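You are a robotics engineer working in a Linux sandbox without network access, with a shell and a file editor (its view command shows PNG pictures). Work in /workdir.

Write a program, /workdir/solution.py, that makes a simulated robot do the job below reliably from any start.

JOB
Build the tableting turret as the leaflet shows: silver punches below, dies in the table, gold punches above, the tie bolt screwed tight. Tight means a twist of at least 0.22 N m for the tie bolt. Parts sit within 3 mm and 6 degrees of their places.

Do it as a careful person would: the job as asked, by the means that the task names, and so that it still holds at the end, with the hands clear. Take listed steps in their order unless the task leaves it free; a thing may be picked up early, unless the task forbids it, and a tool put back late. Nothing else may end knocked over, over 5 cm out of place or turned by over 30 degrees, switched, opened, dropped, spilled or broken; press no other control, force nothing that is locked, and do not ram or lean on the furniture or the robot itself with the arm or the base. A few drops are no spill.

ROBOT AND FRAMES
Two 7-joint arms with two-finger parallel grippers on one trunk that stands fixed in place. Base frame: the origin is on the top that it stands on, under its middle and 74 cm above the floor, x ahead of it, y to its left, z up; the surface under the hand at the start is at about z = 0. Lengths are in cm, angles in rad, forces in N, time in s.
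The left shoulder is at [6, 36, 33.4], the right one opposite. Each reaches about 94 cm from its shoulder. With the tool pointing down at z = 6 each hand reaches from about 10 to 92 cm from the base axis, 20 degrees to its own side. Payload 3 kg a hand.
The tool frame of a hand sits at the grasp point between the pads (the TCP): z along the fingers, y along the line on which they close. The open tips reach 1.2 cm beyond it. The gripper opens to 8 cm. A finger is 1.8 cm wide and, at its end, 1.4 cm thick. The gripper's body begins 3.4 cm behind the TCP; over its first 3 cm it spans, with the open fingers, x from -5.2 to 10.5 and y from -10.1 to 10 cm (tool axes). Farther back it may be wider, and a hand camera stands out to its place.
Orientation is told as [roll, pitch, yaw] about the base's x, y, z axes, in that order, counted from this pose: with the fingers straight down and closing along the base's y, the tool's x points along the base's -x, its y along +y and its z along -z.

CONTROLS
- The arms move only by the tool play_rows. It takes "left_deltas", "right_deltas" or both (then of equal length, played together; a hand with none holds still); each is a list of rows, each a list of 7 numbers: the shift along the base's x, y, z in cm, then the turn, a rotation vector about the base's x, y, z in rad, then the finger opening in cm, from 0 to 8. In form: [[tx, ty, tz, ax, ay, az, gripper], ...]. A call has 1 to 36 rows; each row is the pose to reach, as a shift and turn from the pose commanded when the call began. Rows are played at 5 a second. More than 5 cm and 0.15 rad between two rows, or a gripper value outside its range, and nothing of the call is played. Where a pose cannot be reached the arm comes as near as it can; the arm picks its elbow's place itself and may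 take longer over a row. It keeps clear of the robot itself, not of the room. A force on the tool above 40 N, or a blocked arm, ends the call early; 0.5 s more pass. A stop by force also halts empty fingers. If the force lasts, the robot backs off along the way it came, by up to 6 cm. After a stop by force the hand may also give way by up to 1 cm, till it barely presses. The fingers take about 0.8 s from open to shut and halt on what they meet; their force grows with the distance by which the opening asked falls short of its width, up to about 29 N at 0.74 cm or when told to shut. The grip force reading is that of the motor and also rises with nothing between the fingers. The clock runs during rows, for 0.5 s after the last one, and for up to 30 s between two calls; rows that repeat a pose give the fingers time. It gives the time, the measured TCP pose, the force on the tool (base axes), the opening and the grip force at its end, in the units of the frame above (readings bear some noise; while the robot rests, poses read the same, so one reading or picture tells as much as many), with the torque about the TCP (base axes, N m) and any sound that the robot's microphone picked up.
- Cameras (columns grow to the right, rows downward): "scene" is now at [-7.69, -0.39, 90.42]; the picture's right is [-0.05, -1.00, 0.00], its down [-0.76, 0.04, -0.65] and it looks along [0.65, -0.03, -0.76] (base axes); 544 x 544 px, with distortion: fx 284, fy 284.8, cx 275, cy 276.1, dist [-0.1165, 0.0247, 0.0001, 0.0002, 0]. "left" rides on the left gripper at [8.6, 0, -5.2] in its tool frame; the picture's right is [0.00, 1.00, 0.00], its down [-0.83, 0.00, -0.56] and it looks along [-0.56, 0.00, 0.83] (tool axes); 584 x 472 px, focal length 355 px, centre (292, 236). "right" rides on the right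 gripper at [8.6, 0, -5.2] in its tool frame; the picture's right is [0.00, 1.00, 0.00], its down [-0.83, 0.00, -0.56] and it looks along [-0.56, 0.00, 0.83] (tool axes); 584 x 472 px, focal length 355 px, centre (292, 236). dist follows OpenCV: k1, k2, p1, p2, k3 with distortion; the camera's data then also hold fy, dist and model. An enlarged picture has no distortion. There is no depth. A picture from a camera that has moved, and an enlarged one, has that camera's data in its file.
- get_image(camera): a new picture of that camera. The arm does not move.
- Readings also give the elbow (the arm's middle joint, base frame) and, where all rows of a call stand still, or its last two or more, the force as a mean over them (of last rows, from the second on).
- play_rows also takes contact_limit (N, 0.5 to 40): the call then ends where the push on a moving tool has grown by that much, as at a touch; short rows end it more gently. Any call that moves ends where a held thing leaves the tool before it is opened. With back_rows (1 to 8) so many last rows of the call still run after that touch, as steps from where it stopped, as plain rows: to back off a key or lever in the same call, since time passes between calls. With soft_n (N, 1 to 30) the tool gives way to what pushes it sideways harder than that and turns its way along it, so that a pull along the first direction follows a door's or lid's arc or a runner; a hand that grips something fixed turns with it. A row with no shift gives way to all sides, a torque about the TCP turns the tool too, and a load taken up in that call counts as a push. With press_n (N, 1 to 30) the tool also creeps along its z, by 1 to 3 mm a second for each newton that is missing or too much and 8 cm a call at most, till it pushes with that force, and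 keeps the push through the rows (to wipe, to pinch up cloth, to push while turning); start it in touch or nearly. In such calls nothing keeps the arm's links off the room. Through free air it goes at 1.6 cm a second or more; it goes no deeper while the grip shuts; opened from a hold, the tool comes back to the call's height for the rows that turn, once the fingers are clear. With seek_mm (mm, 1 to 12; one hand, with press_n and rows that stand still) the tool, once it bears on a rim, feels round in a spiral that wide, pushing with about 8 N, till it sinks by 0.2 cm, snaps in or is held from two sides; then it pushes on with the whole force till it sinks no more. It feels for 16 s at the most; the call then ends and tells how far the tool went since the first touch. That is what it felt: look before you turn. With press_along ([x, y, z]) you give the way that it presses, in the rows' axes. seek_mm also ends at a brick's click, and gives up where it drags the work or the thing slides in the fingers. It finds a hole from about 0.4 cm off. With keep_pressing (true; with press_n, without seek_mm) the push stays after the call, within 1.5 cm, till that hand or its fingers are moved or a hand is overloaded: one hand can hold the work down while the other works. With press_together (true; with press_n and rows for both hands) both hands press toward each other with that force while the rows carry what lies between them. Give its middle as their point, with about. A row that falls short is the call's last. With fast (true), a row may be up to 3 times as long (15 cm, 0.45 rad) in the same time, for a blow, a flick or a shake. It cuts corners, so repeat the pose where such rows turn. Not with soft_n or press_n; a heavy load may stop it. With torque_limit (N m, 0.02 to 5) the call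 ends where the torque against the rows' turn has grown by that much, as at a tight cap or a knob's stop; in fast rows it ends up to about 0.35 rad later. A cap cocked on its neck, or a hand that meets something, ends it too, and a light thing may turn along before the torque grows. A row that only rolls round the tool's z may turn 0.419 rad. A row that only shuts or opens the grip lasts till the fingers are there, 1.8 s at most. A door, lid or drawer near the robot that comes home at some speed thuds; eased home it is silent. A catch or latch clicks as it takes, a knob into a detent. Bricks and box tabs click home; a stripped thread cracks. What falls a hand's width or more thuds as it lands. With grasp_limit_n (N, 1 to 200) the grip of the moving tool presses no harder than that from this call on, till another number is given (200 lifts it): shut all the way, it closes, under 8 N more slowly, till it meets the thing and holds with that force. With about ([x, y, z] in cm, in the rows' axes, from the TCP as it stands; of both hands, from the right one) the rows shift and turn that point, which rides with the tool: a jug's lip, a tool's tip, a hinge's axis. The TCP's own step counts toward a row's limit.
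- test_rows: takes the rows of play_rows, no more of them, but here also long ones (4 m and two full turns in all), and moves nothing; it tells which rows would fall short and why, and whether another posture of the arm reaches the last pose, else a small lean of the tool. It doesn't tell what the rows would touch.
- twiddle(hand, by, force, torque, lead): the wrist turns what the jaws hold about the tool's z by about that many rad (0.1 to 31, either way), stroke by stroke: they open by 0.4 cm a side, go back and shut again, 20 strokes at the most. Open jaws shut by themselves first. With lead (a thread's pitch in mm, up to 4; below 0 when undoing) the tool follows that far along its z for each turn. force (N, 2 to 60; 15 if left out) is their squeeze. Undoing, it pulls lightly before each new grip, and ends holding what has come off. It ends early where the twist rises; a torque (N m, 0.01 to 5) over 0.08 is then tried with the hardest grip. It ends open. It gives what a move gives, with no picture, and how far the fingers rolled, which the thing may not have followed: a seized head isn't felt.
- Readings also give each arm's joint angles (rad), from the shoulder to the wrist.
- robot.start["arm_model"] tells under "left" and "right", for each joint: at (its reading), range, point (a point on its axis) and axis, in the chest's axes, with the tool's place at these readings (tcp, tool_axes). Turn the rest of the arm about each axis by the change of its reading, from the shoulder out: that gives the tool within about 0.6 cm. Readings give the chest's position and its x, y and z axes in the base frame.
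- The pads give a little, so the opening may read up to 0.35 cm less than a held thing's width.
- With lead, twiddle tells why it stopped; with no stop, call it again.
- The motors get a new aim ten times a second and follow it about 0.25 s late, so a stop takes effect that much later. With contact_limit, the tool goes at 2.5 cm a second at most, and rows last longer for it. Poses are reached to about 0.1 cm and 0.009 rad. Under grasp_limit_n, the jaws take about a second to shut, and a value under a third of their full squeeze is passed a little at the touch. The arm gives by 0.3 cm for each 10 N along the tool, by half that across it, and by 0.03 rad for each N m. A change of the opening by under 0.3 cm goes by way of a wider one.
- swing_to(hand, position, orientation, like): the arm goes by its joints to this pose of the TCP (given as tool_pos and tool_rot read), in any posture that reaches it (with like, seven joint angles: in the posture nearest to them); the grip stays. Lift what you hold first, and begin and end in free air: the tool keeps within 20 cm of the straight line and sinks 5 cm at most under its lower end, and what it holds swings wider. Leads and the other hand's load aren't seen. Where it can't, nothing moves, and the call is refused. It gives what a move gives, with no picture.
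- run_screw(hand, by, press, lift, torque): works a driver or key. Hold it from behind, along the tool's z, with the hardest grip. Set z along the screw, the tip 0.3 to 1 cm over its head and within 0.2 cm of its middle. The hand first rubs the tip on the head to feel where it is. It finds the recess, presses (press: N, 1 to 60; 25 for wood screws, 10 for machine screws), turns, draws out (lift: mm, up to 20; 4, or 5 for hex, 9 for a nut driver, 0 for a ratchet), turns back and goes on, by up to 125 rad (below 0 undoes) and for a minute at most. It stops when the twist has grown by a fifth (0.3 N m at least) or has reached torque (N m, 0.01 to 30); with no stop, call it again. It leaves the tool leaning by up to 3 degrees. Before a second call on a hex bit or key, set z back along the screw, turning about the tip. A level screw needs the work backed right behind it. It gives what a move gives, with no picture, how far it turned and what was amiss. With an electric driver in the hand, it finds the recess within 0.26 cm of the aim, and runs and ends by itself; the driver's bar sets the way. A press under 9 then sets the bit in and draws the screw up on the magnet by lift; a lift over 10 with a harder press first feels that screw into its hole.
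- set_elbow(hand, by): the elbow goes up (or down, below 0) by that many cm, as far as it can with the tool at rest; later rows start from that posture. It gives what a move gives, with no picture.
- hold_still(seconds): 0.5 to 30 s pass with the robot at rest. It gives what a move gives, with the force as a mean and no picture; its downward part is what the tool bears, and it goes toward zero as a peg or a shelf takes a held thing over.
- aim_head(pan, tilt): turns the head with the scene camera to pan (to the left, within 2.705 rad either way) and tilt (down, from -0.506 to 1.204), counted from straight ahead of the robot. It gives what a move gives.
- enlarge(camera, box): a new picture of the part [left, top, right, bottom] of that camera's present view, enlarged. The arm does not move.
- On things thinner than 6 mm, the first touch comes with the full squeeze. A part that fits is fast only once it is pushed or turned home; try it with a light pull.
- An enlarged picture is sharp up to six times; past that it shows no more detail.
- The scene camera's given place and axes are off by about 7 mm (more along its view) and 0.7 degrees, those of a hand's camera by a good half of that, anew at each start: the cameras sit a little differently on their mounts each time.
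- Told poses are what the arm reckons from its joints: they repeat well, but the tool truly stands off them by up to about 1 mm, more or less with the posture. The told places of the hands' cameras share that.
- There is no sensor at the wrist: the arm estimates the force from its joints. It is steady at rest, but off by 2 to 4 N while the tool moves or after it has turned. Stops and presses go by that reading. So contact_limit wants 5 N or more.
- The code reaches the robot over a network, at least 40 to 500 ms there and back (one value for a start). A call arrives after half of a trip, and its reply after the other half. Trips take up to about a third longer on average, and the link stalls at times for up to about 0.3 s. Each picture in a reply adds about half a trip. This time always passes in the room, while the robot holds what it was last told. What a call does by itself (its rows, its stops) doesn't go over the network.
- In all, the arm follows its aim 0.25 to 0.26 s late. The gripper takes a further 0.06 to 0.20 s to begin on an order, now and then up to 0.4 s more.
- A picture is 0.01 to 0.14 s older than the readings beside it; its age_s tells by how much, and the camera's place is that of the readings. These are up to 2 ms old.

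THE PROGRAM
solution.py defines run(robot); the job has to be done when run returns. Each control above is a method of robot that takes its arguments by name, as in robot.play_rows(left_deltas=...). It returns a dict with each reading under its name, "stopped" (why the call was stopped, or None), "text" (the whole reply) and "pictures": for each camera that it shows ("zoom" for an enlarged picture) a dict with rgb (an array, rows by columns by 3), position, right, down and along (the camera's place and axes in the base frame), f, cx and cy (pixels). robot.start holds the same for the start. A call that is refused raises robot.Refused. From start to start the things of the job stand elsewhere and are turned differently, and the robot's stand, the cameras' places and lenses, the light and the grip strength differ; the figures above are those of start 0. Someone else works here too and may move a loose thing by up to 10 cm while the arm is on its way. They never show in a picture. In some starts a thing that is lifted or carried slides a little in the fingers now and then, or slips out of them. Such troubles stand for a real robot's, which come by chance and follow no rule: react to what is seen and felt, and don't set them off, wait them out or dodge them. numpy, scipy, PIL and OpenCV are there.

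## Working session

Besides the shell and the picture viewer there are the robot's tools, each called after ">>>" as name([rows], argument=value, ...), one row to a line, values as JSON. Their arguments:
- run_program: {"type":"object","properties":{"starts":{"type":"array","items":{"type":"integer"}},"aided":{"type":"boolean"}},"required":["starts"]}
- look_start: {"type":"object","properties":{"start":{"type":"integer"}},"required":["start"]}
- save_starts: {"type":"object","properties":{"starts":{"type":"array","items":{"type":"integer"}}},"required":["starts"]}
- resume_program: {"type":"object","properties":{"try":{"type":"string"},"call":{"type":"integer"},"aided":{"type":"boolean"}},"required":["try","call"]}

Start 0 reads:
time: 0.0
left_tool_pos: [53.2, 14.61, 31.03]
left_tool_rot: [0.0, 0.0, 0.0]
left_contact_force: [0.0, 0.0, 0.0]
left_moment: [0.0, 0.0, 0.0]
left_width: 7.99
left_grip_force: 0.0
left_joint angles: [0.309, -0.065, 0.115, 2.203, 0.009, 1.002, 0.419]
left_elbow: [11.61, 33.2, 65.5]
right_tool_pos: [53.19, -37.36, 35.75]
right_tool_rot: [-0.002, 0.002, 0.002]
right_contact_force: [0.0, 0.0, 0.0]
right_moment: [0.0, 0.0, 0.0]
right_width: 7.99
right_grip_force: 0.0
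right_joint angles: [-0.061, -0.244, 0.031, 2.274, 0.005, 1.115, -0.035]
right_elbow: [6.39, -35.81, 66.1]
chest position: [0.01, 0.0, 33.41]
chest axes: [[1.0, 0.0, 0.0], [0.0, 1.0, 0.0], [0.0, 0.0, 1.0]]
head pan, tilt: [-0.047, 0.857]
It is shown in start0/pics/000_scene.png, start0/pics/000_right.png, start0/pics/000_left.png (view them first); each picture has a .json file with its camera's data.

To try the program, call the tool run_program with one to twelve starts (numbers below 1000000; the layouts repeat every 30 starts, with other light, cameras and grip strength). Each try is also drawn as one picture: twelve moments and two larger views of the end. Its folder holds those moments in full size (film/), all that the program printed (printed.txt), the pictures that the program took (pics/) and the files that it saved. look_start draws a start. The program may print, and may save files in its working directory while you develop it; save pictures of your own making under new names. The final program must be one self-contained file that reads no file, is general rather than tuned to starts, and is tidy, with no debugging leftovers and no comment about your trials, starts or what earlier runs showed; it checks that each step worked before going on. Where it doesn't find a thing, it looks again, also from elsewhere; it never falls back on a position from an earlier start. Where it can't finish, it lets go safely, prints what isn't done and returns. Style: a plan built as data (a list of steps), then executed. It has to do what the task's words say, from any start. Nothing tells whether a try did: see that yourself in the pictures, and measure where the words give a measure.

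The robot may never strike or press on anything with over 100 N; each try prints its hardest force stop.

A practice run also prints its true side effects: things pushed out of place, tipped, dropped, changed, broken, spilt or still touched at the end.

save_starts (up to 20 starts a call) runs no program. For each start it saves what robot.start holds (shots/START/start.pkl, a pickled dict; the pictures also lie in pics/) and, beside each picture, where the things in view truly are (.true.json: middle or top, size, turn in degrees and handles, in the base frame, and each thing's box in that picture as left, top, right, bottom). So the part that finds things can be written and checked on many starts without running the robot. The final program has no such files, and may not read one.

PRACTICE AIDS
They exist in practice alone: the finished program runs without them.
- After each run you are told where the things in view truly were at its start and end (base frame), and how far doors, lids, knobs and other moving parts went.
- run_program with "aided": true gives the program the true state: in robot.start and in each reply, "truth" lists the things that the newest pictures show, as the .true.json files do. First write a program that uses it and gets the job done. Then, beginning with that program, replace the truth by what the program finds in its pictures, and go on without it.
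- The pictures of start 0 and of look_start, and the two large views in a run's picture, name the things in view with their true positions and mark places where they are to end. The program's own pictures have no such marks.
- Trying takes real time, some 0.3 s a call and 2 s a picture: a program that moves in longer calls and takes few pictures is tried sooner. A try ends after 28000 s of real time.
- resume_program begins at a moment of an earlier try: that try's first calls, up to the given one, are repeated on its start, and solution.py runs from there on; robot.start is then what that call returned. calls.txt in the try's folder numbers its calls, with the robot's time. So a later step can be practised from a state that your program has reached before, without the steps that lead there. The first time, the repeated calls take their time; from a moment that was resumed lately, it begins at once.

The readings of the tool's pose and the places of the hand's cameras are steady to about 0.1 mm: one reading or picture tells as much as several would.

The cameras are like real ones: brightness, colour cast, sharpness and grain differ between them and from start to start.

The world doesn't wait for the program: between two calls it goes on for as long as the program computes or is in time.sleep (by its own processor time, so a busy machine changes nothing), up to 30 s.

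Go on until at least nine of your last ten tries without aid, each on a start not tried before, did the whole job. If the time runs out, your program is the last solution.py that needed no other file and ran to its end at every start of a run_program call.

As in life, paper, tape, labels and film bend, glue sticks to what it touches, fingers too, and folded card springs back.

```bash
cd /workdir; ls -laR . | head -50; cat start0/pics/*.json; nproc; free -g; python3 -V
```

```text
.:
total 16
drwxr-xr-x  4 agent agent 4096 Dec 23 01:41 .
drwxr-xr-x 22 root  root  4096 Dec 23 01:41 ..
drwxr-xr-x  2 agent agent 4096 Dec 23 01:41 pics
drwxr-xr-x  3 agent agent 4096 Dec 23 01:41 start0

./pics:
total 8
drwxr-xr-x 2 agent agent 4096 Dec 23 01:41 .
drwxr-xr-x 4 agent agent 4096 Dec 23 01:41 ..

./start0:
total 12
drwxr-xr-x 3 agent agent 4096 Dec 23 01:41 .
drwxr-xr-x 4 agent agent 4096 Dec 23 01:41 ..
drwxr-xr-x 2 agent agent 4096 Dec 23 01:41 pics

./start0/pics:
total 1248
drwxr-xr-x 2 agent agent   4096 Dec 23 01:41 .
drwxr-xr-x 3 agent agent   4096 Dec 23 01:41 ..
-rw-r--r-- 1 agent agent    191 Jan  1  1970 000_left.json
-rw-r--r-- 1 agent agent 414552 Jan  1  1970 000_left.png
-rw-r--r-- 1 agent agent    194 Jan  1  1970 000_right.json
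-rw-r--r-- 1 agent agent 364769 Jan  1  1970 000_right.png
-rw-r--r-- 1 agent agent    273 Jan  1  1970 000_scene.json
-rw-r--r-- 1 agent agent 468042 Jan  1  1970 000_scene.png
{"position": [44.61, 14.55, 36.21], "right": [0.001, 1.0, 0.0011], "down": [0.8273, -0.0015, 0.5618], "along": [0.5618, 0.0004, -0.8273], "f": 355.3, "cx": 292.0, "cy": 236.0, "age_s": 0.043}{"position": [44.57, -37.42, 41.0], "right": [-0.0002, 1.0, -0.0017], "down": [0.8282, 0.0011, 0.5606], "along": [0.5606, -0.0013, -0.8282], "f": 355.3, "cx": 292.0, "cy": 236.0, "age_s": 0.036}{"position": [-7.69, -0.39, 90.42], "right": [-0.0469, -0.9989, 0.0], "down": [-0.7552, 0.0354, -0.6546], "along": [0.6538, -0.0307, -0.756], "f": 284.0, "cx": 275.0, "cy": 276.1, "fy": 284.8, "dist": [-0.1165, 0.0247, 0.0001, 0.0002, 0], "model": "radial", "age_s": 0.031}2
               total        used        free      shared  buff/cache   available
Mem:               3           0           3           0           0           3
Swap:              0           0           0
Python 3.13.15
```

View /workdir/start0/pics/000_scene.png

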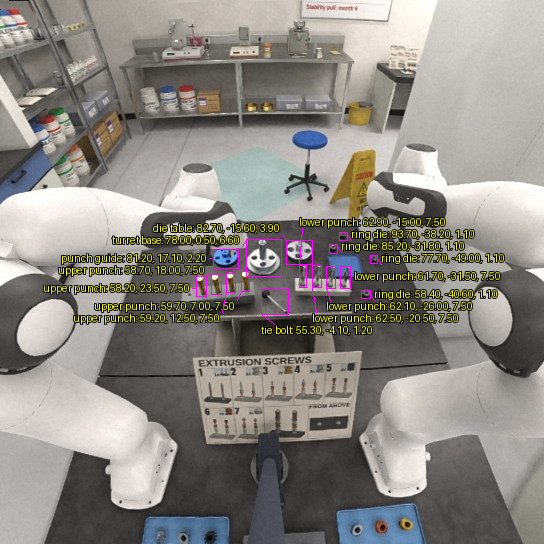

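View /workdir/start0/pics/000_right.png

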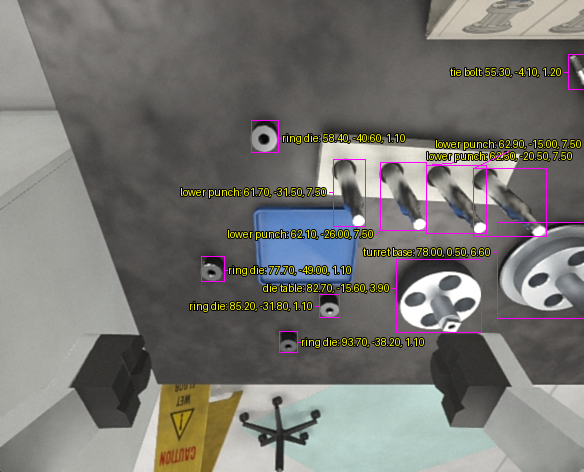

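View /workdir/start0/pics/000_left.png

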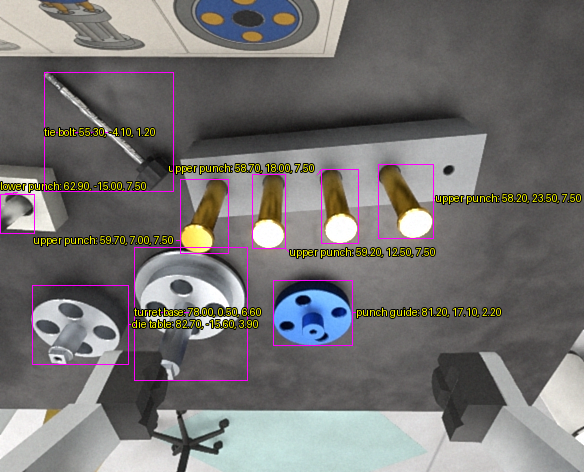

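>>> save_starts(starts=[0,1,2,3,4,5,6,7,8,9,10,11,12,13,14])

```text
shots/0: start.pkl, pics/000_scene.true.json, pics/000_right.true.json, pics/000_left.true.json
shots/1: start.pkl, pics/000_scene.true.json, pics/000_right.true.json, pics/000_left.true.json
shots/2: start.pkl, pics/000_scene.true.json, pics/000_right.true.json, pics/000_left.true.json
shots/3: start.pkl, pics/000_scene.true.json, pics/000_right.true.json, pics/000_left.true.json
shots/4: start.pkl, pics/000_scene.true.json, pics/000_right.true.json, pics/000_left.true.json
shots/5: start.pkl, pics/000_scene.true.json, pics/000_right.true.json, pics/000_left.true.json
shots/6: start.pkl, pics/000_scene.true.json, pics/000_right.true.json, pics/000_left.true.json
shots/7: start.pkl, pics/000_scene.true.json, pics/000_right.true.json, pics/000_left.true.json
shots/8: start.pkl, pics/000_scene.true.json, pics/000_right.true.json, pics/000_left.true.json
shots/9: start.pkl, pics/000_scene.true.json, pics/000_right.true.json, pics/000_left.true.json
shots/10: start.pkl, pics/000_scene.true.json, pics/000_right.true.json, pics/000_left.true.json
shots/11: start.pkl, pics/000_scene.true.json, pics/000_right.true.json, pics/000_left.true.json
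shots/12: start.pkl, pics/000_scene.true.json, pics/000_right.true.json, pics/000_left.true.json
shots/13: start.pkl, pics/000_scene.true.json, pics/000_right.true.json, pics/000_left.true.json
shots/14: start.pkl, pics/000_scene.true.json, pics/000_right.true.json, pics/000_left.true.json
```

>>> look_start(start=1)

```text
time: 0.0
left_tool_pos: [52.06, 39.83, 35.01]
left_tool_rot: [0.0, 0.0, 0.0]
left_contact_force: [0.0, 0.0, 0.0]
left_moment: [0.0, 0.0, 0.0]
left_width: 7.99
left_grip_force: 0.1
left_joint angles: [-0.08, -0.271, -0.002, 2.32, 0.0, 1.093, -0.082]
left_elbow: [5.51, 36.02, 66.09]
right_tool_pos: [60.52, -10.58, 32.29]
right_tool_rot: [0.0, 0.0, 0.0]
right_contact_force: [0.0, 0.0, 0.0]
right_moment: [0.0, 0.0, 0.0]
right_width: 7.99
right_grip_force: 0.0
right_joint angles: [0.346, 0.169, 0.096, 1.876, -0.019, 1.098, 0.449]
right_elbow: [18.39, -30.71, 63.22]
chest position: [0.0, 0.0, 33.4]
chest axes: [[1.0, 0.0, 0.0], [0.0, 1.0, 0.0], [0.0, 0.0, 1.0]]
head pan, tilt: [-0.075, 1.124]
pictures: runs/002_start1/pics/000_scene.png, runs/002_start1/pics/000_right.png, runs/002_start1/pics/000_left.png
```

```bash
cd /workdir; cat shots/0/pics/000_scene.true.json; echo; ls shots/0 shots/0/pics; python3 -c "
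import pickle
d=pickle.load(open('shots/0/start.pkl','rb'))
for k,v in d.items():
    if k=='pictures':
        for c,p in v.items(): print(c,{a:(b if a!='rgb' else b.shape) for a,b in p.items()})
    else: print(k,repr(v))
"; pip list 2>/dev/null
```

```text
{"time_s": 0.0, "things": [{"name": "turret base", "centre": [78.0, 0.5, 6.6], "size": [15.0, 15.0, 13.1], "yaw": 89.0, "tilt": 0, "foot_top_z": [0.0, 13.1], "box": [246, 239, 281, 276]}, {"name": "die table", "centre": [82.7, -15.6, 3.9], "size": [11.6, 11.6, 7.7], "yaw": 82.0, "tilt": 0, "foot_top_z": [0.0, 7.7], "box": [286, 240, 312, 264]}, {"name": "punch guide", "centre": [81.2, 17.1, 2.2], "size": [10.8, 10.8, 4.4], "yaw": 21.0, "tilt": 0, "foot_top_z": [0.0, 4.4], "box": [213, 249, 238, 268]}, {"name": "lower punch", "centre": [61.7, -31.5, 7.5], "size": [2.5, 2.5, 13.3], "yaw": 86.0, "tilt": 0, "foot_top_z": [0.8, 14.1], "box": [340, 266, 350, 288]}, {"name": "ring die", "centre": [58.4, -40.6, 1.1], "size": [3.0, 3.0, 2.2], "yaw": -101.0, "tilt": 0, "foot_top_z": [0.0, 2.2], "box": [361, 290, 370, 298]}, {"name": "upper punch", "centre": [59.7, 7.0, 7.5], "size": [2.5, 2.5, 13.3], "yaw": 95.0, "tilt": 0, "foot_top_z": [0.8, 14.1], "box": [241, 271, 249, 291]}, {"name": "lower punch", "centre": [62.1, -26.0, 7.5], "size": [2.5, 2.5, 13.3], "yaw": 86.0, "tilt": 0, "foot_top_z": [0.8, 14.1], "box": [326, 266, 335, 288]}, {"name": "ring die", "centre": [77.7, -49.0, 1.1], "size": [3.0, 3.0, 2.2], "yaw": 178.0, "tilt": 0, "foot_top_z": [0.0, 2.2], "box": [370, 255, 377, 263]}, {"name": "upper punch", "centre": [59.2, 12.5, 7.5], "size": [2.5, 2.5, 13.3], "yaw": 95.0, "tilt": 0, "foot_top_z": [0.8, 14.1], "box": [226, 273, 235, 292]}, {"name": "lower punch", "centre": [62.5, -20.5, 7.5], "size": [2.5, 2.5, 13.3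], "yaw": 86.0, "tilt": 0, "foot_top_z": [0.8, 14.1], "box": [312, 265, 321, 287]}, {"name": "ring die", "centre": [93.7, -38.2, 1.1], "size": [3.0, 3.0, 2.2], "yaw": -96.0, "tilt": 0, "foot_top_z": [0.0, 2.2], "box": [339, 232, 347, 240]}, {"name": "upper punch", "centre": [58.7, 18.0, 7.5], "size": [2.5, 2.5, 13.3], "yaw": 95.0, "tilt": 0, "foot_top_z": [0.8, 14.1], "box": [211, 274, 221, 294]}, {"name": "lower punch", "centre": [62.9, -15.0, 7.5], "size": [2.5, 2.5, 13.3], "yaw": 86.0, "tilt": 0, "foot_top_z": [0.8, 14.1], "box": [299, 265, 306, 287]}, {"name": "ring die", "centre": [85.2, -31.8, 1.1], "size": [3.0, 3.0, 2.2], "yaw": -165.0, "tilt": 0, "foot_top_z": [0.0, 2.2], "box": [329, 244, 337, 253]}, {"name": "upper punch", "centre": [58.2, 23.5, 7.5], "size": [2.5, 2.5, 13.3], "yaw": 95.0, "tilt": 0, "foot_top_z": [0.8, 14.1], "box": [196, 276, 206, 296]}, {"name": "tie bolt", "centre": [55.3, -4.1, 1.2], "size": [3.6, 3.6, 13.7], "yaw": 133.0, "tilt": 83, "foot_top_z": [-1.5, 3.9], "box": [261, 289, 288, 314]}]}
shots/0:
pics
start.pkl

shots/0/pics:
000_left.json
000_left.png
000_left.true.json
000_right.json
000_right.png
000_right.true.json
000_scene.json
000_scene.png
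000_scene.true.json
stopped None
text 'time: 0.0\nleft_tool_pos: [53.2, 14.61, 31.03]\nleft_tool_rot: [0.0, 0.0, 0.0]\nleft_contact_force: [0.0, 0.0, 0.0]\nleft_moment: [0.0, 0.0, 0.0]\nleft_width: 7.99\nleft_grip_force: 0.0\nleft_joint angles: [0.309, -0.065, 0.115, 2.203, 0.009, 1.002, 0.419]\nleft_elbow: [11.61, 33.2, 65.5]\nright_tool_pos: [53.19, -37.36, 35.75]\nright_tool_rot: [-0.002, 0.002, 0.002]\nright_contact_force: [0.0, 0.0, 0.0]\nright_moment: [0.0, 0.0, 0.0]\nright_width: 7.99\nright_grip_force: 0.0\nright_joint angles: [-0.061, -0.244, 0.031, 2.274, 0.005, 1.115, -0.035]\nright_elbow: [6.39, -35.81, 66.1]\nchest position: [0.01, 0.0, 33.41]\nchest axes: [[1.0, 0.0, 0.0], [0.0, 1.0, 0.0], [0.0, 0.0, 1.0]]\nhead pan, tilt: [-0.047, 0.857]'
time 0.0
left_tool_pos [53.2, 14.61, 31.03]
left_tool_rot [0.0, 0.0, 0.0]
left_contact_force [0.0, 0.0, 0.0]
left_moment [0.0, 0.0, 0.0]
left_width 7.99
left_grip_force 0.0
left_joint angles [0.309, -0.065, 0.115, 2.203, 0.009, 1.002, 0.419]
left_elbow [11.61, 33.2, 65.5]
right_tool_pos [53.19, -37.36, 35.75]
right_tool_rot [-0.002, 0.002, 0.002]
right_contact_force [0.0, 0.0, 0.0]
right_moment [0.0, 0.0, 0.0]
right_width 7.99
right_grip_force 0.0
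right_joint angles [-0.061, -0.244, 0.031, 2.274, 0.005, 1.115, -0.035]
right_elbow [6.39, -35.81, 66.1]
chest position [0.01, 0.0, 33.41]
chest axes [[1.0, 0.0, 0.0], [0.0, 1.0, 0.0], [0.0, 0.0, 1.0]]
head pan, tilt [-0.047, 0.857]
scene {'position': array([-7.69, -0.39, 90.42]), 'right': array([-0.0469, -0.9989,  0.    ]), 'down': array([-0.7552,  0.0354, -0.6546]), 'along': array([ 0.6538, -0.0307, -0.756 ]), 'f': 284.0, 'cx': 275.0, 'cy': 276.1, 'fy': 284.8, 'dist': array([-1.165e-01,  2.470e-02,  1.000e-04,  2.000e-04,  0.000e+00]), 'model': 'radial', 'age_s': 0.031, 'rgb': (544, 544, 3)}
right {'position': array([ 44.57, -37.42,  41.  ]), 'right': array([-2.0e-04,  1.0e+00, -1.7e-03]), 'down': array([0.8282, 0.0011, 0.5606]), 'along': array([ 0.5606, -0.0013, -0.8282]), 'f': 355.3, 'cx': 292.0, 'cy': 236.0, 'age_s': 0.036, 'rgb': (472, 584, 3)}
left {'position': array([44.61, 14.55, 36.21]), 'right': array([0.001 , 1.    , 0.0011]), 'down': array([ 0.8273, -0.0015,  0.5618]), 'along': array([ 5.618e-01,  4.000e-04, -8.273e-01]), 'f': 355.3, 'cx': 292.0, 'cy': 236.0, 'age_s': 0.043, 'rgb': (472, 584, 3)}
arm_model {'left': {'at': [0.30875, -0.06388, 0.11519, 2.20348, 0.00838, 1.00252, 0.41905], 'range': [[-2.86234, 2.86234], [-1.72788, 1.72788], [-2.86234, 2.86234], [0.10472, 3.03687], [-2.86234, 2.86234], [-0.57596, 3.12414], [-3.64774, 2.07694]], 'point': [[6.0, 36.0, 0.0], [6.0, 36.0, 0.0], [4.08, 36.61, 31.54], [11.58, 33.22, 32.06], [45.16, 18.19, 18.32], [45.16, 18.19, 18.32], [53.19, 14.61, 7.61]], 'axis': [[0.0, 0.0, -1.0], [0.3039, 0.9527, 0.0], [0.0608, -0.0194, -0.998], [0.4111, 0.9116, 0.0073], [-0.7695, 0.3427, 0.5389], [0.407, 0.9134, 0.0002], [0.0007, -0.0005, 1.0]], 'slides': [False, False, False, False, False, False, False], 'tcp': [53.19, 14.62, -2.39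], 'tool_axes': [[-1.0, 0.0001, 0.0007], [0.0001, 1.0, 0.0005], [-0.0007, 0.0005, -1.0]]}, 'right': {'at': [-0.06109, -0.2447, 0.03089, 2.27364, 0.00559, 1.11457, -0.03456], 'range': [[-2.86234, 2.86234], [-1.72788, 1.72788], [-2.86234, 2.86234], [0.10472, 3.03687], [-2.86234, 2.86234], [-0.57596, 3.12414], [-3.64774, 2.07694]], 'point': [[6.0, -36.0, 0.0], [6.0, -36.0, 0.0], [-1.64, -35.53, 30.66], [6.36, -35.77, 32.66], [44.43, -37.02, 23.07], [44.43, -37.02, 23.07], [53.2, -37.35, 12.36]], 'axis': [[0.0, 0.0, 1.0], [0.0611, 0.9981, 0.0], [-0.2418, 0.0148, 0.9702], [0.0311, 0.9995, -0.0075], [0.8963, -0.0312, -0.4423], [0.0336, 0.9994, -0.0025], [-0.002, -0.0025, -1.0]], 'slides': [False, False, False, False, False, False, False], 'tcp': [53.18, -37.37, 2.36], 'tool_axes': [[-1.0, -0.001, 0.002], [-0.001, 1.0, -0.0025], [-0.002, -0.0025, -1.0]]}}
```

View /workdir/runs/002_start1/pics/000_scene.png

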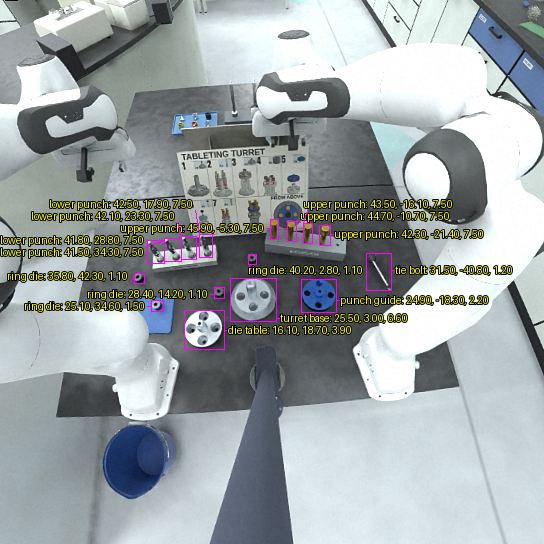

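View /workdir/runs/002_start1/pics/000_right.png

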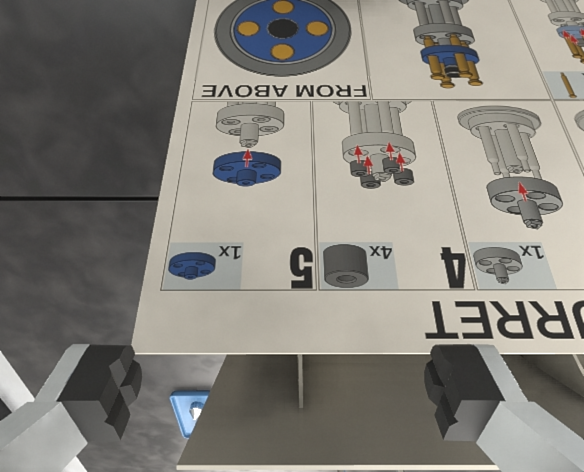

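>>> save_starts(starts=[15,16,17,18,19,20,21,22,23,24,25,26,27,28,29])

```text
shots/15: start.pkl, pics/000_scene.true.json, pics/000_right.true.json, pics/000_left.true.json
shots/16: start.pkl, pics/000_scene.true.json, pics/000_right.true.json, pics/000_left.true.json
shots/17: start.pkl, pics/000_scene.true.json, pics/000_right.true.json, pics/000_left.true.json
shots/18: start.pkl, pics/000_scene.true.json, pics/000_right.true.json, pics/000_left.true.json
shots/19: start.pkl, pics/000_scene.true.json, pics/000_right.true.json, pics/000_left.true.json
shots/20: start.pkl, pics/000_scene.true.json, pics/000_right.true.json, pics/000_left.true.json
shots/21: start.pkl, pics/000_scene.true.json, pics/000_right.true.json, pics/000_left.true.json
shots/22: start.pkl, pics/000_scene.true.json, pics/000_right.true.json, pics/000_left.true.json
shots/23: start.pkl, pics/000_scene.true.json, pics/000_right.true.json, pics/000_left.true.json
shots/24: start.pkl, pics/000_scene.true.json, pics/000_right.true.json, pics/000_left.true.json
shots/25: start.pkl, pics/000_scene.true.json, pics/000_right.true.json, pics/000_left.true.json
shots/26: start.pkl, pics/000_scene.true.json, pics/000_right.true.json, pics/000_left.true.json
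shots/27: start.pkl, pics/000_scene.true.json, pics/000_right.true.json, pics/000_left.true.json
shots/28: start.pkl, pics/000_scene.true.json, pics/000_right.true.json, pics/000_left.true.json
shots/29: start.pkl, pics/000_scene.true.json, pics/000_right.true.json, pics/000_left.true.json
```

```bash
cd /workdir; mkdir -p my; cat > my/survey.py <<'E'
import pickle,json,numpy as np
from PIL import Image, ImageDraw
for s in range(30):
    d=pickle.load(open(f'shots/{s}/start.pkl','rb'))
    th={}
    for c in ['scene','left','right']:
        for t in json.load(open(f'shots/{s}/pics/000_{c}.true.json'))['things']:
            th[(t['name'],tuple(t['centre']))]=t
    print(s,'L',d['left_tool_pos'],'R',d['right_tool_pos'],d['head pan, tilt'],d['pictures']['scene']['position'],len(th))
    names=sorted(set(k[0] for k in th))
    for n in names:
        print('    ',n,[(t['centre'],t['yaw'],t['tilt']) for k,t in th.items() if k[0]==n], set(tuple(t['size']) for k,t in th.items() if k[0]==n))
for g in range(0,30,6):
    im=Image.new('RGB',(544*3,544*2))
    for i in range(6):
        d=pickle.load(open(f'shots/{g+i}/start.pkl','rb'))
        a=Image.fromarray(d['pictures']['scene']['rgb']); ImageDraw.Draw(a).text((5,5),str(g+i),fill='red')
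        im.paste(a,(544*(i%3),544*(i//3)))
    im.save(f'my/sheet{g}.png')
E
python3 my/survey.py | head -150 | cut -c1-260
```

```text
0 L [53.2, 14.61, 31.03] R [53.19, -37.36, 35.75] [-0.047, 0.857] [-7.69 -0.39 90.42] 16
     die table [([82.7, -15.6, 3.9], 82.0, 0)] {(11.6, 11.6, 7.7)}
     lower punch [([61.7, -31.5, 7.5], 86.0, 0), ([62.1, -26.0, 7.5], 86.0, 0), ([62.5, -20.5, 7.5], 86.0, 0), ([62.9, -15.0, 7.5], 86.0, 0)] {(2.5, 2.5, 13.3)}
     punch guide [([81.2, 17.1, 2.2], 21.0, 0)] {(10.8, 10.8, 4.4)}
     ring die [([58.4, -40.6, 1.1], -101.0, 0), ([77.7, -49.0, 1.1], 178.0, 0), ([93.7, -38.2, 1.1], -96.0, 0), ([85.2, -31.8, 1.1], -165.0, 0)] {(3.0, 3.0, 2.2)}
     tie bolt [([55.3, -4.1, 1.2], 133.0, 83)] {(3.6, 3.6, 13.7)}
     turret base [([78.0, 0.5, 6.6], 89.0, 0)] {(15.0, 15.0, 13.1)}
     upper punch [([59.7, 7.0, 7.5], 95.0, 0), ([59.2, 12.5, 7.5], 95.0, 0), ([58.7, 18.0, 7.5], 95.0, 0), ([58.2, 23.5, 7.5], 95.0, 0)] {(2.5, 2.5, 13.3)}
1 L [52.06, 39.83, 35.01] R [60.52, -10.58, 32.29] [-0.075, 1.124] [-9.52 -0.49 88.43] 16
     die table [([16.1, 18.7, 3.9], -91.0, 0)] {(11.6, 11.6, 7.7)}
     lower punch [([41.5, 34.3, 7.5], -87.0, 0), ([41.8, 28.8, 7.5], -87.0, 0), ([42.1, 23.3, 7.5], -87.0, 0), ([42.5, 17.9, 7.5], -87.0, 0)] {(2.5, 2.5, 13.3)}
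     punch guide [([24.9, -18.3, 2.2], -100.0, 0)] {(10.8, 10.8, 4.4)}
     ring die [([40.2, 2.8, 1.1], 176.0, 0), ([25.1, 34.6, 1.5], 137.0, 0), ([28.4, 14.2, 1.1], 115.0, 0), ([35.8, 42.3, 1.1], 82.0, 0)] {(3.0, 3.0, 2.2)}
     tie bolt [([31.5, -40.8, 1.2], 117.0, 83)] {(3.6, 3.6, 13.7)}
     turret base [([25.5, 3.0, 6.6], -90.0, 0)] {(15.0, 15.0, 13.1)}
     upper punch [([45.9, -5.3, 7.5], -102.0, 0), ([44.7, -10.7, 7.5], -102.0, 0), ([43.5, -16.1, 7.5], -102.0, 0), ([42.3, -21.4, 7.5], -102.0, 0)] {(2.5, 2.5, 13.3)}
2 L [53.14, 12.82, 34.3] R [54.47, -39.66, 35.22] [0.04, 0.878] [-7.81  0.34 90.24] 16
     die table [([75.5, -18.6, 3.9], 105.0, 0)] {(11.6, 11.6, 7.7)}
     lower punch [([60.2, -31.2, 7.5], 82.0, 0), ([61.0, -25.8, 7.5], 82.0, 0), ([61.8, -20.3, 7.5], 82.0, 0), ([62.5, -14.9, 7.5], 82.0, 0)] {(2.5, 2.5, 13.3)}
     punch guide [([86.2, 23.6, 2.2], 95.0, 0)] {(10.8, 10.8, 4.4)}
     ring die [([88.6, -13.1, 1.1], -167.0, 0), ([86.7, -36.1, 1.1], -91.0, 0), ([73.9, -36.6, 1.5], -60.0, 0), ([51.3, -37.1, 1.1], -132.0, 0)] {(3.0, 3.0, 2.2)}
     tie bolt [([59.0, 33.4, 1.2], -2.0, 83)] {(3.6, 3.6, 13.7)}
     turret base [([77.4, -1.1, 6.6], 99.0, 0)] {(15.0, 15.0, 13.1)}
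     upper punch [([60.9, -3.5, 7.5], 88.0, 0), ([61.1, 2.0, 7.5], 88.0, 0), ([61.3, 7.5, 7.5], 88.0, 0), ([61.5, 13.0, 7.5], 88.0, 0)] {(2.5, 2.5, 13.3)}
3 L [62.71, 21.95, 31.14] R [50.04, -28.96, 30.96] [-0.133, 0.766] [-7.27 -1.16 91.19] 16
     die table [([75.5, -18.6, 3.9], 111.0, 0)] {(11.6, 11.6, 7.7)}
     lower punch [([55.0, -28.8, 7.5], 80.0, 0), ([56.0, -23.3, 7.5], 80.0, 0), ([56.9, -17.9, 7.5], 80.0, 0), ([57.9, -12.5, 7.5], 80.0, 0)] {(2.5, 2.5, 13.3)}
     punch guide [([80.8, 20.4, 2.2], -91.0, 0)] {(10.8, 10.8, 4.4)}
     ring die [([81.3, -37.9, 1.5], 148.0, 0), ([78.0, -32.0, 1.5], 105.0, 0), ([65.3, -47.6, 1.1], 50.0, 0), ([59.0, -35.9, 1.1], 103.0, 0)] {(3.0, 3.0, 2.2)}
     tie bolt [([58.2, 18.3, 1.2], -2.0, 83)] {(3.6, 3.6, 13.7)}
     turret base [([85.9, -1.0, 6.6], 84.0, 0)] {(15.0, 15.0, 13.1)}
     upper punch [([65.1, 4.2, 7.5], 83.0, 0), ([65.8, 9.7, 7.5], 83.0, 0), ([66.4, 15.1, 7.5], 83.0, 0), ([67.1, 20.6, 7.5], 83.0, 0)] {(2.5, 2.5, 13.3)}
4 L [56.98, 8.61, 30.15] R [48.81, -33.26, 30.52] [-0.082, 0.88] [-7.85 -0.67 90.23] 16
     die table [([89.9, -5.3, 3.9], 88.0, 0)] {(11.6, 11.6, 7.7)}
     lower punch [([60.7, -32.6, 7.5], 89.0, 0), ([60.8, -27.1, 7.5], 89.0, 0), ([61.0, -21.6, 7.5], 89.0, 0), ([61.1, -16.2, 7.5], 89.0, 0)] {(2.5, 2.5, 13.3)}
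     punch guide [([86.2, 12.1, 2.2], -3.0, 0)] {(10.8, 10.8, 4.4)}
     ring die [([93.2, -27.1, 1.1], -177.0, 0), ([81.3, -15.0, 1.1], 111.0, 0), ([92.4, -21.4, 1.1], 175.0, 0), ([69.8, -38.7, 1.5], -58.0, 0)] {(3.0, 3.0, 2.2)}
     tie bolt [([52.4, 15.6, 1.2], 32.0, 83)] {(3.6, 3.6, 13.7)}
     turret base [([74.5, -3.0, 6.6], 90.0, 0)] {(15.0, 15.0, 13.1)}
     upper punch [([60.8, 4.2, 7.5], 87.0, 0), ([61.1, 9.7, 7.5], 87.0, 0), ([61.4, 15.2, 7.5], 87.0, 0), ([61.7, 20.7, 7.5], 87.0, 0)] {(2.5, 2.5, 13.3)}
5 L [52.79, 18.66, 29.47] R [47.93, -22.75, 34.85] [-0.079, 0.922] [-8.1  -0.62 89.89] 16
     die table [([84.6, -20.0, 3.9], -95.0, 0)] {(11.6, 11.6, 7.7)}
     lower punch [([61.0, -31.2, 7.5], 90.0, 0), ([61.0, -25.7, 7.5], 90.0, 0), ([61.0, -20.2, 7.5], 90.0, 0), ([61.0, -14.7, 7.5], 90.0, 0)] {(2.5, 2.5, 13.3)}
     punch guide [([80.7, 22.5, 2.2], -167.0, 0)] {(10.8, 10.8, 4.4)}
     ring die [([70.8, -22.6, 1.1], -73.0, 0), ([52.6, -22.5, 1.1], -173.0, 0), ([93.1, -42.8, 1.1], 166.0, 0), ([64.2, -45.2, 1.1], -15.0, 0)] {(3.0, 3.0, 2.2)}
     tie bolt [([61.2, 32.2, 1.2], -125.0, 83)] {(3.6, 3.6, 13.7)}
     turret base [([78.8, -0.9, 6.6], 116.0, 0)] {(15.0, 15.0, 13.1)}
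     upper punch [([54.0, -3.4, 7.5], 80.0, 0), ([55.0, 2.0, 7.5], 80.0, 0), ([55.9, 7.4, 7.5], 80.0, 0), ([56.9, 12.9, 7.5], 80.0, 0)] {(2.5, 2.5, 13.3)}
6 L [56.36, 21.89, 34.27] R [52.81, -28.86, 31.6] [0.009, 0.791] [-7.320e+00  7.000e-02  9.098e+01] 16
     die table [([73.3, -18.8, 3.9], 94.0, 0)] {(11.6, 11.6, 7.7)}
     lower punch [([56.3, -28.9, 7.5], 79.0, 0), ([57.4, -23.5, 7.5], 79.0, 0), ([58.5, -18.1, 7.5], 79.0, 0), ([59.5, -12.7, 7.5], 79.0, 0)] {(2.5, 2.5, 13.3)}
     punch guide [([71.5, 26.3, 2.2], 77.0, 0)] {(10.8, 10.8, 4.4)}
     ring die [([75.3, -35.9, 1.5], 158.0, 0), ([44.5, -34.1, 1.1], -41.0, 0), ([83.5, -20.4, 1.1], -13.0, 0), ([73.8, -47.2, 1.1], 160.0, 0)] {(3.0, 3.0, 2.2)}
     tie bolt [([51.7, 29.8, 1.2], 151.0, 83)] {(3.6, 3.6, 13.7)}
     turret base [([75.6, -2.5, 6.6], 95.0, 0)] {(15.0, 15.0, 13.1)}
     upper punch [([55.9, -2.8, 7.5], 80.0, 0), ([56.9, 2.6, 7.5], 80.0, 0), ([57.9, 8.0, 7.5], 80.0, 0), ([58.9, 13.4, 7.5], 80.0, 0)] {(2.5, 2.5, 13.3)}
7 L [59.43, 21.15, 31.36] R [46.39, -26.5, 32.45] [0.087, 0.962] [-8.36  0.67 89.58] 16
     die table [([78.8, -19.7, 3.9], 93.0, 0)] {(11.6, 11.6, 7.7)}
     lower punch [([62.4, -31.6, 7.5], 96.0, 0), ([61.8, -26.1, 7.5], 96.0, 0), ([61.2, -20.6, 7.5], 96.0, 0), ([60.6, -15.2, 7.5], 96.0, 0)] {(2.5, 2.5, 13.3)}
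     punch guide [([78.1, 25.5, 2.2], 118.0, 0)] {(10.8, 10.8, 4.4)}
     ring die [([87.6, -33.0, 1.1], 10.0, 0), ([85.0, -48.3, 1.1], 41.0, 0), ([56.4, -8.7, 1.1], 87.0, 0), ([60.0, -40.4, 1.1], 166.0, 0)] {(3.0, 3.0, 2.2)}
     tie bolt [([55.7, 36.4, 1.2], 45.0, 83)] {(3.6, 3.6, 13.7)}
     turret base [([76.3, -0.1, 6.6], 10.0, 0)] {(15.0, 15.0, 13.1)}
     upper punch [([61.1, -1.8, 7.5], 108.0, 0), ([59.4, 3.4, 7.5], 108.0, 0), ([57.7, 8.7, 7.5], 108.0, 0), ([55.9, 13.9, 7.5], 108.0, 0)] {(2.5, 2.5, 13.3)}
8 L [61.15, 9.37, 31.76] R [50.55, -40.06, 28.38] [-0.138, 0.848] [-7.71 -1.15 90.49] 16
     die table [([75.0, -19.5, 3.9], 102.0, 0)] {(11.6, 11.6, 7.7)}
     lower punch [([61.6, -35.2, 7.5], 89.0, 0), ([61.7, -29.7, 7.5], 89.0, 0), ([61.8, -24.2, 7.5], 89.0, 0), ([61.9, -18.7, 7.5], 89.0, 0)] {(2.5, 2.5, 13.3)}
     punch guide [([86.1, 21.8, 2.2], -64.0, 0)] {(10.8, 10.8, 4.4)}
     ring die [([49.4, -30.0, 1.1], 154.0, 0), ([53.5, -13.2, 1.1], -114.0, 0), ([72.5, -46.7, 1.1], 81.0, 0), ([87.1, -14.1, 1.1], -150.0, 0)] {(3.0, 3.0, 2.2)}
     tie bolt [([54.3, -1.6, 1.2], -174.0, 83)] {(3.6, 3.6, 13.7)}
     turret base [([75.6, -0.3, 6.6], 82.0, 0)] {(15.0, 15.0, 13.1)}
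     upper punch [([61.0, 3.0, 7.5], 90.0, 0), ([61.0, 8.5, 7.5], 90.0, 0), ([61.0, 14.0, 7.5], 90.0, 0), ([61.0, 19.5, 7.5], 90.0, 0)] {(2.5, 2.5, 13.3)}
9 L [61.53, 22.25, 29.07] R [49.26, -31.78, 31.58] [-0.012, 0.717] [-6.96 -0.11 91.63] 16
     die table [([75.5, -19.5, 3.9], 99.0, 0)] {(11.6, 11.6, 7.7)}
     lower punch [([54.6, -25.6, 7.5], 66.0, 0), ([56.8, -20.6, 7.5], 66.0, 0), ([59.1, -15.6, 7.5], 66.0, 0), ([61.4, -10.6, 7.5], 66.0, 0)] {(2.5, 2.5, 13.3)}
     punch guide [([78.8, 23.2, 2.2], 110.0, 0)] {(10.8, 10.8, 4.4)}
     ring die [([54.9, -35.4, 1.1], 27.0, 0), ([77.3, -37.8, 1.5], 64.0, 0), ([60.6, -41.0, 1.1], 72.0, 0), ([88.0, -25.6, 1.1], 24.0, 0)] {(3.0, 3.0, 2.2)}
     tie bolt [([68.1, 40.1, 1.2], 77.0, 83)] {(3.6, 3.6, 13.7)}
     turret base [([82.5, -1.5, 6.6], -18.0, 0)] {(15.0, 15.0, 13.1)}
     upper punch [([58.1, -1.7, 7.5], 86.0, 0), ([58.6, 3.8, 7.5], 86.0, 0), ([59.0, 9.2, 7.5], 86.0, 0), ([59.4, 14.7, 7.5], 86.0, 0)] {(2.5, 2.5, 13.3)}
10 L [58.58, 24.19, 33.04] R [44.74, -18.62, 25.36] [-0.162, 1.124] [-9.59 -1.05 88.42] 16
     die table [([28.8, 9.6, 3.9], -74.0, 0)] {(11.6, 11.6, 7.7)}
     lower punch [([44.1, 22.7, 7.5], -90.0, 0), ([44.2, 17.2, 7.5], -90.0, 0), ([44.2, 11.7, 7.5], -90.0, 0), ([44.2, 6.2, 7.5], -90.0, 0)] {(2.5, 2.5, 13.3)}
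     punch guide [([22.6, -28.9, 2.2], -164.0, 0)] {(10.8, 10.8, 4.4)}
     ring die [([8.4, 9.8, 1.1], -11.0, 0), ([36.1, 32.0, 1.1], 115.0, 0), ([15.2, 3.7, 1.1], -6.0, 0), ([27.4, 28.2, 1.5], 146.0, 0)] {(3.0, 3.0, 2.2)}
     tie bolt [([45.9, -29.9, 1.2], 175.0, 83)] {(3.6, 3.6, 13.7)}
     turret base [([24.8, -7.4, 6.6], -92.0, 0)] {(15.0, 15.0, 13.1)}
     upper punch [([38.5, -16.7, 7.5], -92.0, 0), ([38.3, -22.2, 7.5], -92.0, 0), ([38.1, -27.7, 7.5], -92.0, 0), ([37.9, -33.2, 7.5], -92.0, 0)] {(2.5, 2.5, 13.3)}
11 L [61.32, 24.8, 27.16] R [47.14, -23.87, 33.5] [-0.026, 0.908] [-7.99 -0.22 90.01] 16
     die table [([72.6, -14.7, 3.9], -95.0, 0)] {(11.6, 11.6, 7.7)}
     lower punch [([57.9, -28.8, 7.5], 101.0, 0), ([56.9, -23.4, 7.5], 101.0, 0), ([55.8, -18.0, 7.5], 101.0, 0), ([54.8, -12.6, 7.5], 101.0, 0)] {(2.5, 2.5, 13.3)}
     punch guide [([84.7, 24.6, 2.2], -70.0, 0)] {(10.8, 10.8, 4.4)}
     ring die [([58.4, -37.3, 1.1], 71.0, 0), ([69.5, -24.9, 1.1], 153.0, 0), ([63.6, -49.1, 1.1], -102.0, 0), ([88.3, -6.4, 1.1], -90.0, 0)] {(3.0, 3.0, 2.2)}
     tie bolt [([49.7, 27.4, 1.2], 154.0, 83)] {(3.6, 3.6, 13.7)}
     turret base [([81.9, 5.0, 6.6], -86.0, 0)] {(15.0, 15.0, 13.1)}
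     upper punch [([61.4, 5.9, 7.5], 87.0, 0), ([61.7, 11.4, 7.5], 87.0, 0), ([62.0, 16.8, 7.5], 87.0, 0), ([62.3, 22.3, 7.5], 87.0, 0)] {(2.5, 2.5, 13.3)}
12 L [59.77, 22.29, 35.91] R [61.6, -29.35, 33.72] [0.065, 0.686] [-6.84  0.58 91.91] 16
     die table [([73.1, -19.7, 3.9], 107.0, 0)] {(11.6, 11.6, 7.7)}
     lower punch [([59.6, -25.1, 7.5], 93.0, 0), ([59.4, -19.6, 7.5], 93.0, 0), ([59.1, -14.1, 7.5], 93.0, 0), ([58.8, -8.6, 7.5], 93.0, 0)] {(2.5, 2.5, 13.3)}
     punch guide [([84.5, 14.3, 2.2], 93.0, 0)] {(10.8, 10.8, 4.4)}
     ring die [([72.2, -35.7, 1.5], -96.0, 0), ([82.5, -47.6, 1.1], -31.0, 0), ([57.9, -42.7, 1.1], 77.0, 0), ([86.8, -28.0, 1.1], -120.0, 0)] {(3.0, 3.0, 2.2)}
     tie bolt [([52.4, 27.5, 1.2], 159.0, 83)] {(3.6, 3.6, 13.7)}
     turret base [([76.2, -1.5, 6.6], 97.0, 0)] {(15.0, 15.0, 13.1)}
     upper punch [([62.7, 5.7, 7.5], 93.0, 0), ([62.4, 11.2, 7.5], 93.0, 0), ([62.1, 16.7, 7.5], 93.0, 0), ([61.8, 22.2, 7.5], 93.0, 0)] {(2.5, 2.5, 13.3)}
13 L [46.34, 31.98, 34.42] R [54.87, -11.39, 31.72] [0.007, 1.166] [-9.830e+00  5.000e-02  8.817e+01] 16
     die table [([25.0, 14.5, 3.9], -78.0, 0)] {(11.6, 11.6, 7.7)}
     lower punch [([43.6, 25.4, 7.5], -90.0, 0), ([43.6, 19.9, 7.5], -90.0, 0), ([43.6, 14.4, 7.5], -90.0, 0), ([43.5, 8.9, 7.5], -90.0, 0)] {(2.5, 2.5, 13.3)}
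     punch guide [([19.3, -23.5, 2.2], 117.0, 0)] {(10.8, 10.8, 4.4)}
     ring die [([11.1, -3.0, 1.1], -158.0, 0), ([12.2, 15.1, 1.1], 137.0, 0), ([14.0, 23.0, 1.1], 12.0, 0), ([39.9, 38.2, 1.1], 122.0, 0)] {(3.0, 3.0, 2.2)}
     tie bolt [([40.0, -32.9, 1.2], -174.0, 83)] {(3.6, 3.6, 13.7)}
     turret base [([26.0, -2.9, 6.6], -95.0, 0)] {(15.0, 15.0, 13.1)}
     upper punch [([45.3, 1.1, 7.5], -94.0, 0), ([44.9, -4.4, 7.5], -94.0, 0), ([44.5, -9.8, 7.5], -94.0, 0), ([44.1, -15.3, 7.5], -94.0, 0)] {(2.5, 2.5, 13.3)}
14 L [52.75, 44.31, 28.0] R [59.78, -4.72, 28.09] [0.063, 1.127] [-9.54  0.4  88.41] 16
     die table [([19.1, 18.3, 3.9], -89.0, 0)] {(11.6, 11.6, 7.7)}
     lower punch [([39.6, 35.6, 7.5], -93.0, 0), ([39.3, 30.1, 7.5], -93.0, 0), ([39.0, 24.6, 7.5], -93.0, 0), ([38.6, 19.1, 7.5], -93.0, 0)] {(2.5, 2.5, 13.3)}
     punch guide [([24.6, -19.6, 2.2], 102.0, 0)] {(10.8, 10.8, 4.4)}
     ring die [([7.4, 23.0, 1.1], 82.0, 0), ([47.5, 24.9, 1.1], -108.0, 0), ([40.1, 47.1, 1.1], 91.0, 0), ([57.5, 25.6, 1.1], 134.0, 0)] {(3.0, 3.0, 2.2)}
     tie bolt [([38.6, -38.3, 1.2], -114.0, 83)] {(3.6, 3.6, 13.7)}
     turret base [([19.0, -1.0, 6.6], 140.0, 0)] {(15.0, 15.0, 13.1)}
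     upper punch [([39.1, 0.3, 7.5], -92.0, 0), ([38.9, -5.1, 7.5], -92.0, 0), ([38.7, -10.6, 7.5], -92.0, 0), ([38.6, -16.1, 7.5], -92.0, 0)] {(2.5, 2.5, 13.3)}
15 L [56.99, 4.51, 33.79] R [49.59, -33.84, 26.11] [-0.161, 0.799] [-7.47 -1.37 90.91] 16
     die table [([79.8, -19.2, 3.9], 83.0, 0)] {(11.6, 11.6, 7.7)}
     lower punch [([62.2, -33.3, 7.5], 98.0, 0), ([61.4, -27.8, 7.5], 98.0, 0), ([60.7, -22.4, 7.5], 98.0, 0), ([59.9, -16.9, 7.5], 98.0, 0)] {(2.5, 2.5, 13.3)}
     punch guide [([78.8, 15.8, 2.2], 167.0, 0)] {(10.8, 10.8, 4.4)}
     ring die [([51.5, -37.6, 1.1], 69.0, 0), ([61.8, -50.0, 1.1], -151.0, 0), ([78.0, -47.7, 1.1], -57.0, 0), ([52.1, -28.1, 1.1], 3.0, 0)] {(3.0, 3.0, 2.2)}
     tie bolt [([60.4, -5.2, 1.2], -49.0, 83)] {(3.6, 3.6, 13.7)}
     turret base [([78.3, -3.2, 6.6], 94.0, 0)] {(15.0, 15.0, 13.1)}
     upper punch [([54.6, 6.9, 7.5], 69.0, 0), ([56.6, 12.0, 7.5], 69.0, 0), ([58.5, 17.1, 7.5], 69.0, 0), ([60.5, 22.3, 7.5], 69.0, 0)] {(2.5, 2.5, 13.3)}
16 L [58.22, 10.03, 26.59] R [54.14, -35.49, 31.96] [-0.012, 0.812] [-7.42 -0.1  90.8 ] 16
     die table [([88.3, -17.6, 3.9], 18.0, 0)] {(11.6, 11.6, 7.7)}
     lower punch [([58.0, -32.2, 7.5], 92.0, 0), ([57.8, -26.7, 7.5], 92.0, 0), ([57.6, -21.2, 7.5], 92.0, 0), ([57.4, -15.7, 7.5], 92.0, 0)] {(2.5, 2.5, 13.3)}
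     punch guide [([73.8, 22.0, 2.2], -14.0, 0)] {(10.8, 10.8, 4.4)}
     ring die [([61.2, -42.4, 1.1], -11.0, 0), ([57.4, -5.2, 1.1], 97.0, 0), ([89.2, -43.0, 1.1], 48.0, 0), ([92.9, -37.3, 1.1], -111.0, 0)] {(3.0, 3.0, 2.2)}
     tie bolt [([49.5, 25.5, 1.2], -177.0, 83)] {(3.6, 3.6, 13.7)}
     turret base [([75.8, 1.9, 6.6], -147.0, 0)] {(15.0, 15.0, 13.1)}
     upper punch [([59.7, 4.8, 7.5], 89.0, 0), ([59.8, 10.3, 7.5], 89.0, 0), ([59.8, 15.8, 7.5], 89.0, 0), ([59.9, 21.3, 7.5], 89.0, 0)] {(2.5, 2.5, 13.3)}
17 L [59.3, 32.35, 33.65] R [52.6, -23.27, 30.44] [0.035, 1.143] [-9.66  0.22 88.3 ] 16
     die table [([19.0, 9.5, 3.9], 169.0, 0)] {(11.6, 11.6, 7.7)}
     lower punch [([38.2, 19.2, 7.5], -93.0, 0), ([37.9, 13.7, 7.5], -93.0, 0), ([37.7, 8.2, 7.5], -93.0, 0), ([37.4, 2.7, 7.5], -93.0, 0)] {(2.5, 2.5, 13.3)}
     punch guide [([26.6, -26.9, 2.2], -24.0, 0)] {(10.8, 10.8, 4.4)}
     ring die [([53.3, 28.3, 1.1], 109.0, 0), ([45.1, 5.0, 1.1], 85.0, 0), ([37.8, 34.1, 1.1], 161.0, 0), ([31.3, 39.9, 1.1], -51.0, 0)] {(3.0, 3.0, 2.2)}
     tie bolt [([30.2, -8.2, 1.2], -70.0, 83)] {(3.6, 3.6, 13.7)}
     turret base [([16.2, -8.9, 6.6], 77.0, 0)] {(15.0, 15.0, 13.1)}
     upper punch [([40.7, -12.5, 7.5], -93.0, 0), ([40.4, -18.0, 7.5], -93.0, 0), ([40.1, -23.5, 7.5], -93.0, 0), ([39.7, -28.9, 7.5], -93.0, 0)] {(2.5, 2.5, 13.3)}
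18 L [59.8, 16.29, 29.75] R [54.57, -39.63, 25.77] [0.058, 0.82] [-7.49  0.48 90.73] 16
     die table [([76.3, -18.8, 3.9], 102.0, 0)] {(11.6, 11.6, 7.7)}
     lower punch [([62.5, -33.1, 7.5], 92.0, 0), ([62.3, -27.6, 7.5], 92.0, 0), ([62.1, -22.1, 7.5], 92.0, 0), ([62.0, -16.6, 7.5], 92.0, 0)] {(2.5, 2.5, 13.3)}
     punch guide [([85.0, 23.0, 2.2], 103.0, 0)] {(10.8, 10.8, 4.4)}
     ring die [([91.5, -29.1, 1.1], -41.0, 0), ([52.9, -32.0, 1.1], 59.0, 0), ([88.9, -7.9, 1.1], 73.0, 0), ([70.2, -34.3, 1.5], 60.0, 0)] {(3.0, 3.0, 2.2)}
     tie bolt [([52.1, 33.1, 1.2], -161.0, 83)] {(3.6, 3.6, 13.7)}Traceback (most recent call last):
  File "/workdir/my/survey.py", line 12, in <module>
    print('    ',n,[(t['centre'],t['yaw'],t['tilt']) for k,t in th.items() if k[0]==n], set(tuple(t['size']) for k,t in th.items() if k[0]==n))
    ~~~~~^^^^^^^^^^^^^^^^^^^^^^^^^^^^^^^^^^^^^^^^^^^^^^^^^^^^^^^^^^^^^^^^^^^^^^^^^^^^^^^^^^^^^^^^^^^^^^^^^^^^^^^^^^^^^^^^^^^^^^^^^^^^^^^^^^^^^^
BrokenPipeError: [Errno 32] Broken pipe
```

View /workdir/my/sheet0.png

```text
The path /workdir/my/sheet0.png does not exist. Please provide a valid path.
```

```bash
cd /workdir; python3 my/survey.py > my/survey.txt; grep -E "^[0-9]|turret" my/survey.txt | paste - - | awk '{print}' | tail -12 | cut -c1-200; grep -oE "^ +[a-z ]+|\{.*\}" my/survey.txt | paste - - | sort | uniq -c
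```

```text
19 L [44.99, 26.38, 33.06] R [67.0, -14.51, 29.29] [-0.016, 1.1] [-9.32 -0.1  88.59] 16	     turret base [([25.9, 4.8, 6.6], -91.0, 0)] {(15.0, 15.0, 13.1)}
20 L [52.96, 17.05, 32.82] R [47.84, -24.82, 33.41] [-0.051, 0.812] [-7.44 -0.43 90.8 ] 16	     turret base [([86.5, -1.2, 6.6], 85.0, 0)] {(15.0, 15.0, 13.1)}
21 L [58.51, 22.9, 29.49] R [54.36, -23.95, 28.8] [0.051, 0.777] [-7.26  0.45 91.1 ] 16	     turret base [([76.8, -1.3, 6.6], -166.0, 0)] {(15.0, 15.0, 13.1)}
22 L [55.22, 9.1, 33.22] R [52.85, -36.98, 34.32] [-0.059, 0.864] [-7.74 -0.49 90.36] 16	     turret base [([82.7, -2.8, 6.6], 86.0, 0)] {(15.0, 15.0, 13.1)}
23 L [59.15, 20.87, 29.57] R [58.98, -37.23, 29.16] [-0.176, 0.904] [-8.1  -1.41 90.03] 16	     turret base [([74.5, -3.0, 6.6], 90.0, 0)] {(15.0, 15.0, 13.1)}
24 L [48.69, 38.03, 33.23] R [62.26, -12.3, 29.38] [0.176, 1.124] [-9.61  1.14 88.43] 16	     turret base [([24.7, 2.8, 6.6], -95.0, 0)] {(15.0, 15.0, 13.1)}
     turret leaflet [([60.9, 3.0, 13.3], -90.0, 0)] {(42.0, 19.3, 26.5)}	25 L [59.65, 15.03, 26.57] R [61.54, -32.99, 35.91] [-0.248, 0.953] [-8.51 -1.88 89.65] 16
     turret base [([74.5, -3.0, 6.6], 90.0, 0)] {(15.0, 15.0, 13.1)}	26 L [44.91, 33.46, 31.31] R [61.69, -3.85, 30.76] [0.185, 1.107] [-9.48  1.22 88.54] 16
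     turret base [([26.2, 1.8, 6.6], -87.0, 0)] {(15.0, 15.0, 13.1)}	27 L [64.5, 20.01, 30.9] R [54.47, -40.25, 33.97] [-0.059, 0.859] [-7.71 -0.49 90.4 ] 16
     turret base [([74.5, -3.0, 6.6], 90.0, 0)] {(15.0, 15.0, 13.1)}	28 L [56.52, 14.69, 35.42] R [49.65, -26.92, 28.61] [-0.005, 0.827] [-7.520e+00 -4.000e-02  9.066e+01] 16
     turret base [([78.6, 2.4, 6.6], -93.0, 0)] {(15.0, 15.0, 13.1)}	29 L [59.8, 16.65, 35.0] R [47.22, -33.3, 36.29] [-0.01, 0.876] [-7.800e+00 -9.000e-02  9.026e+01] 16
     turret base [([80.8, -1.3, 6.6], -103.0, 0)] {(15.0, 15.0, 13.1)}	
     30      die table 	{(11.6, 11.6, 7.7)}
     30      lower punch 	{(2.5, 2.5, 13.3)}
     30      punch guide 	{(10.8, 10.8, 4.4)}
     30      ring die 	{(3.0, 3.0, 2.2)}
     30      tie bolt 	{(3.6, 3.6, 13.7)}
     30      turret base 	{(15.0, 15.0, 13.1)}
      1      turret leaflet 	{(42.0, 19.3, 26.5)}
     30      upper punch 	{(2.5, 2.5, 13.3)}
```

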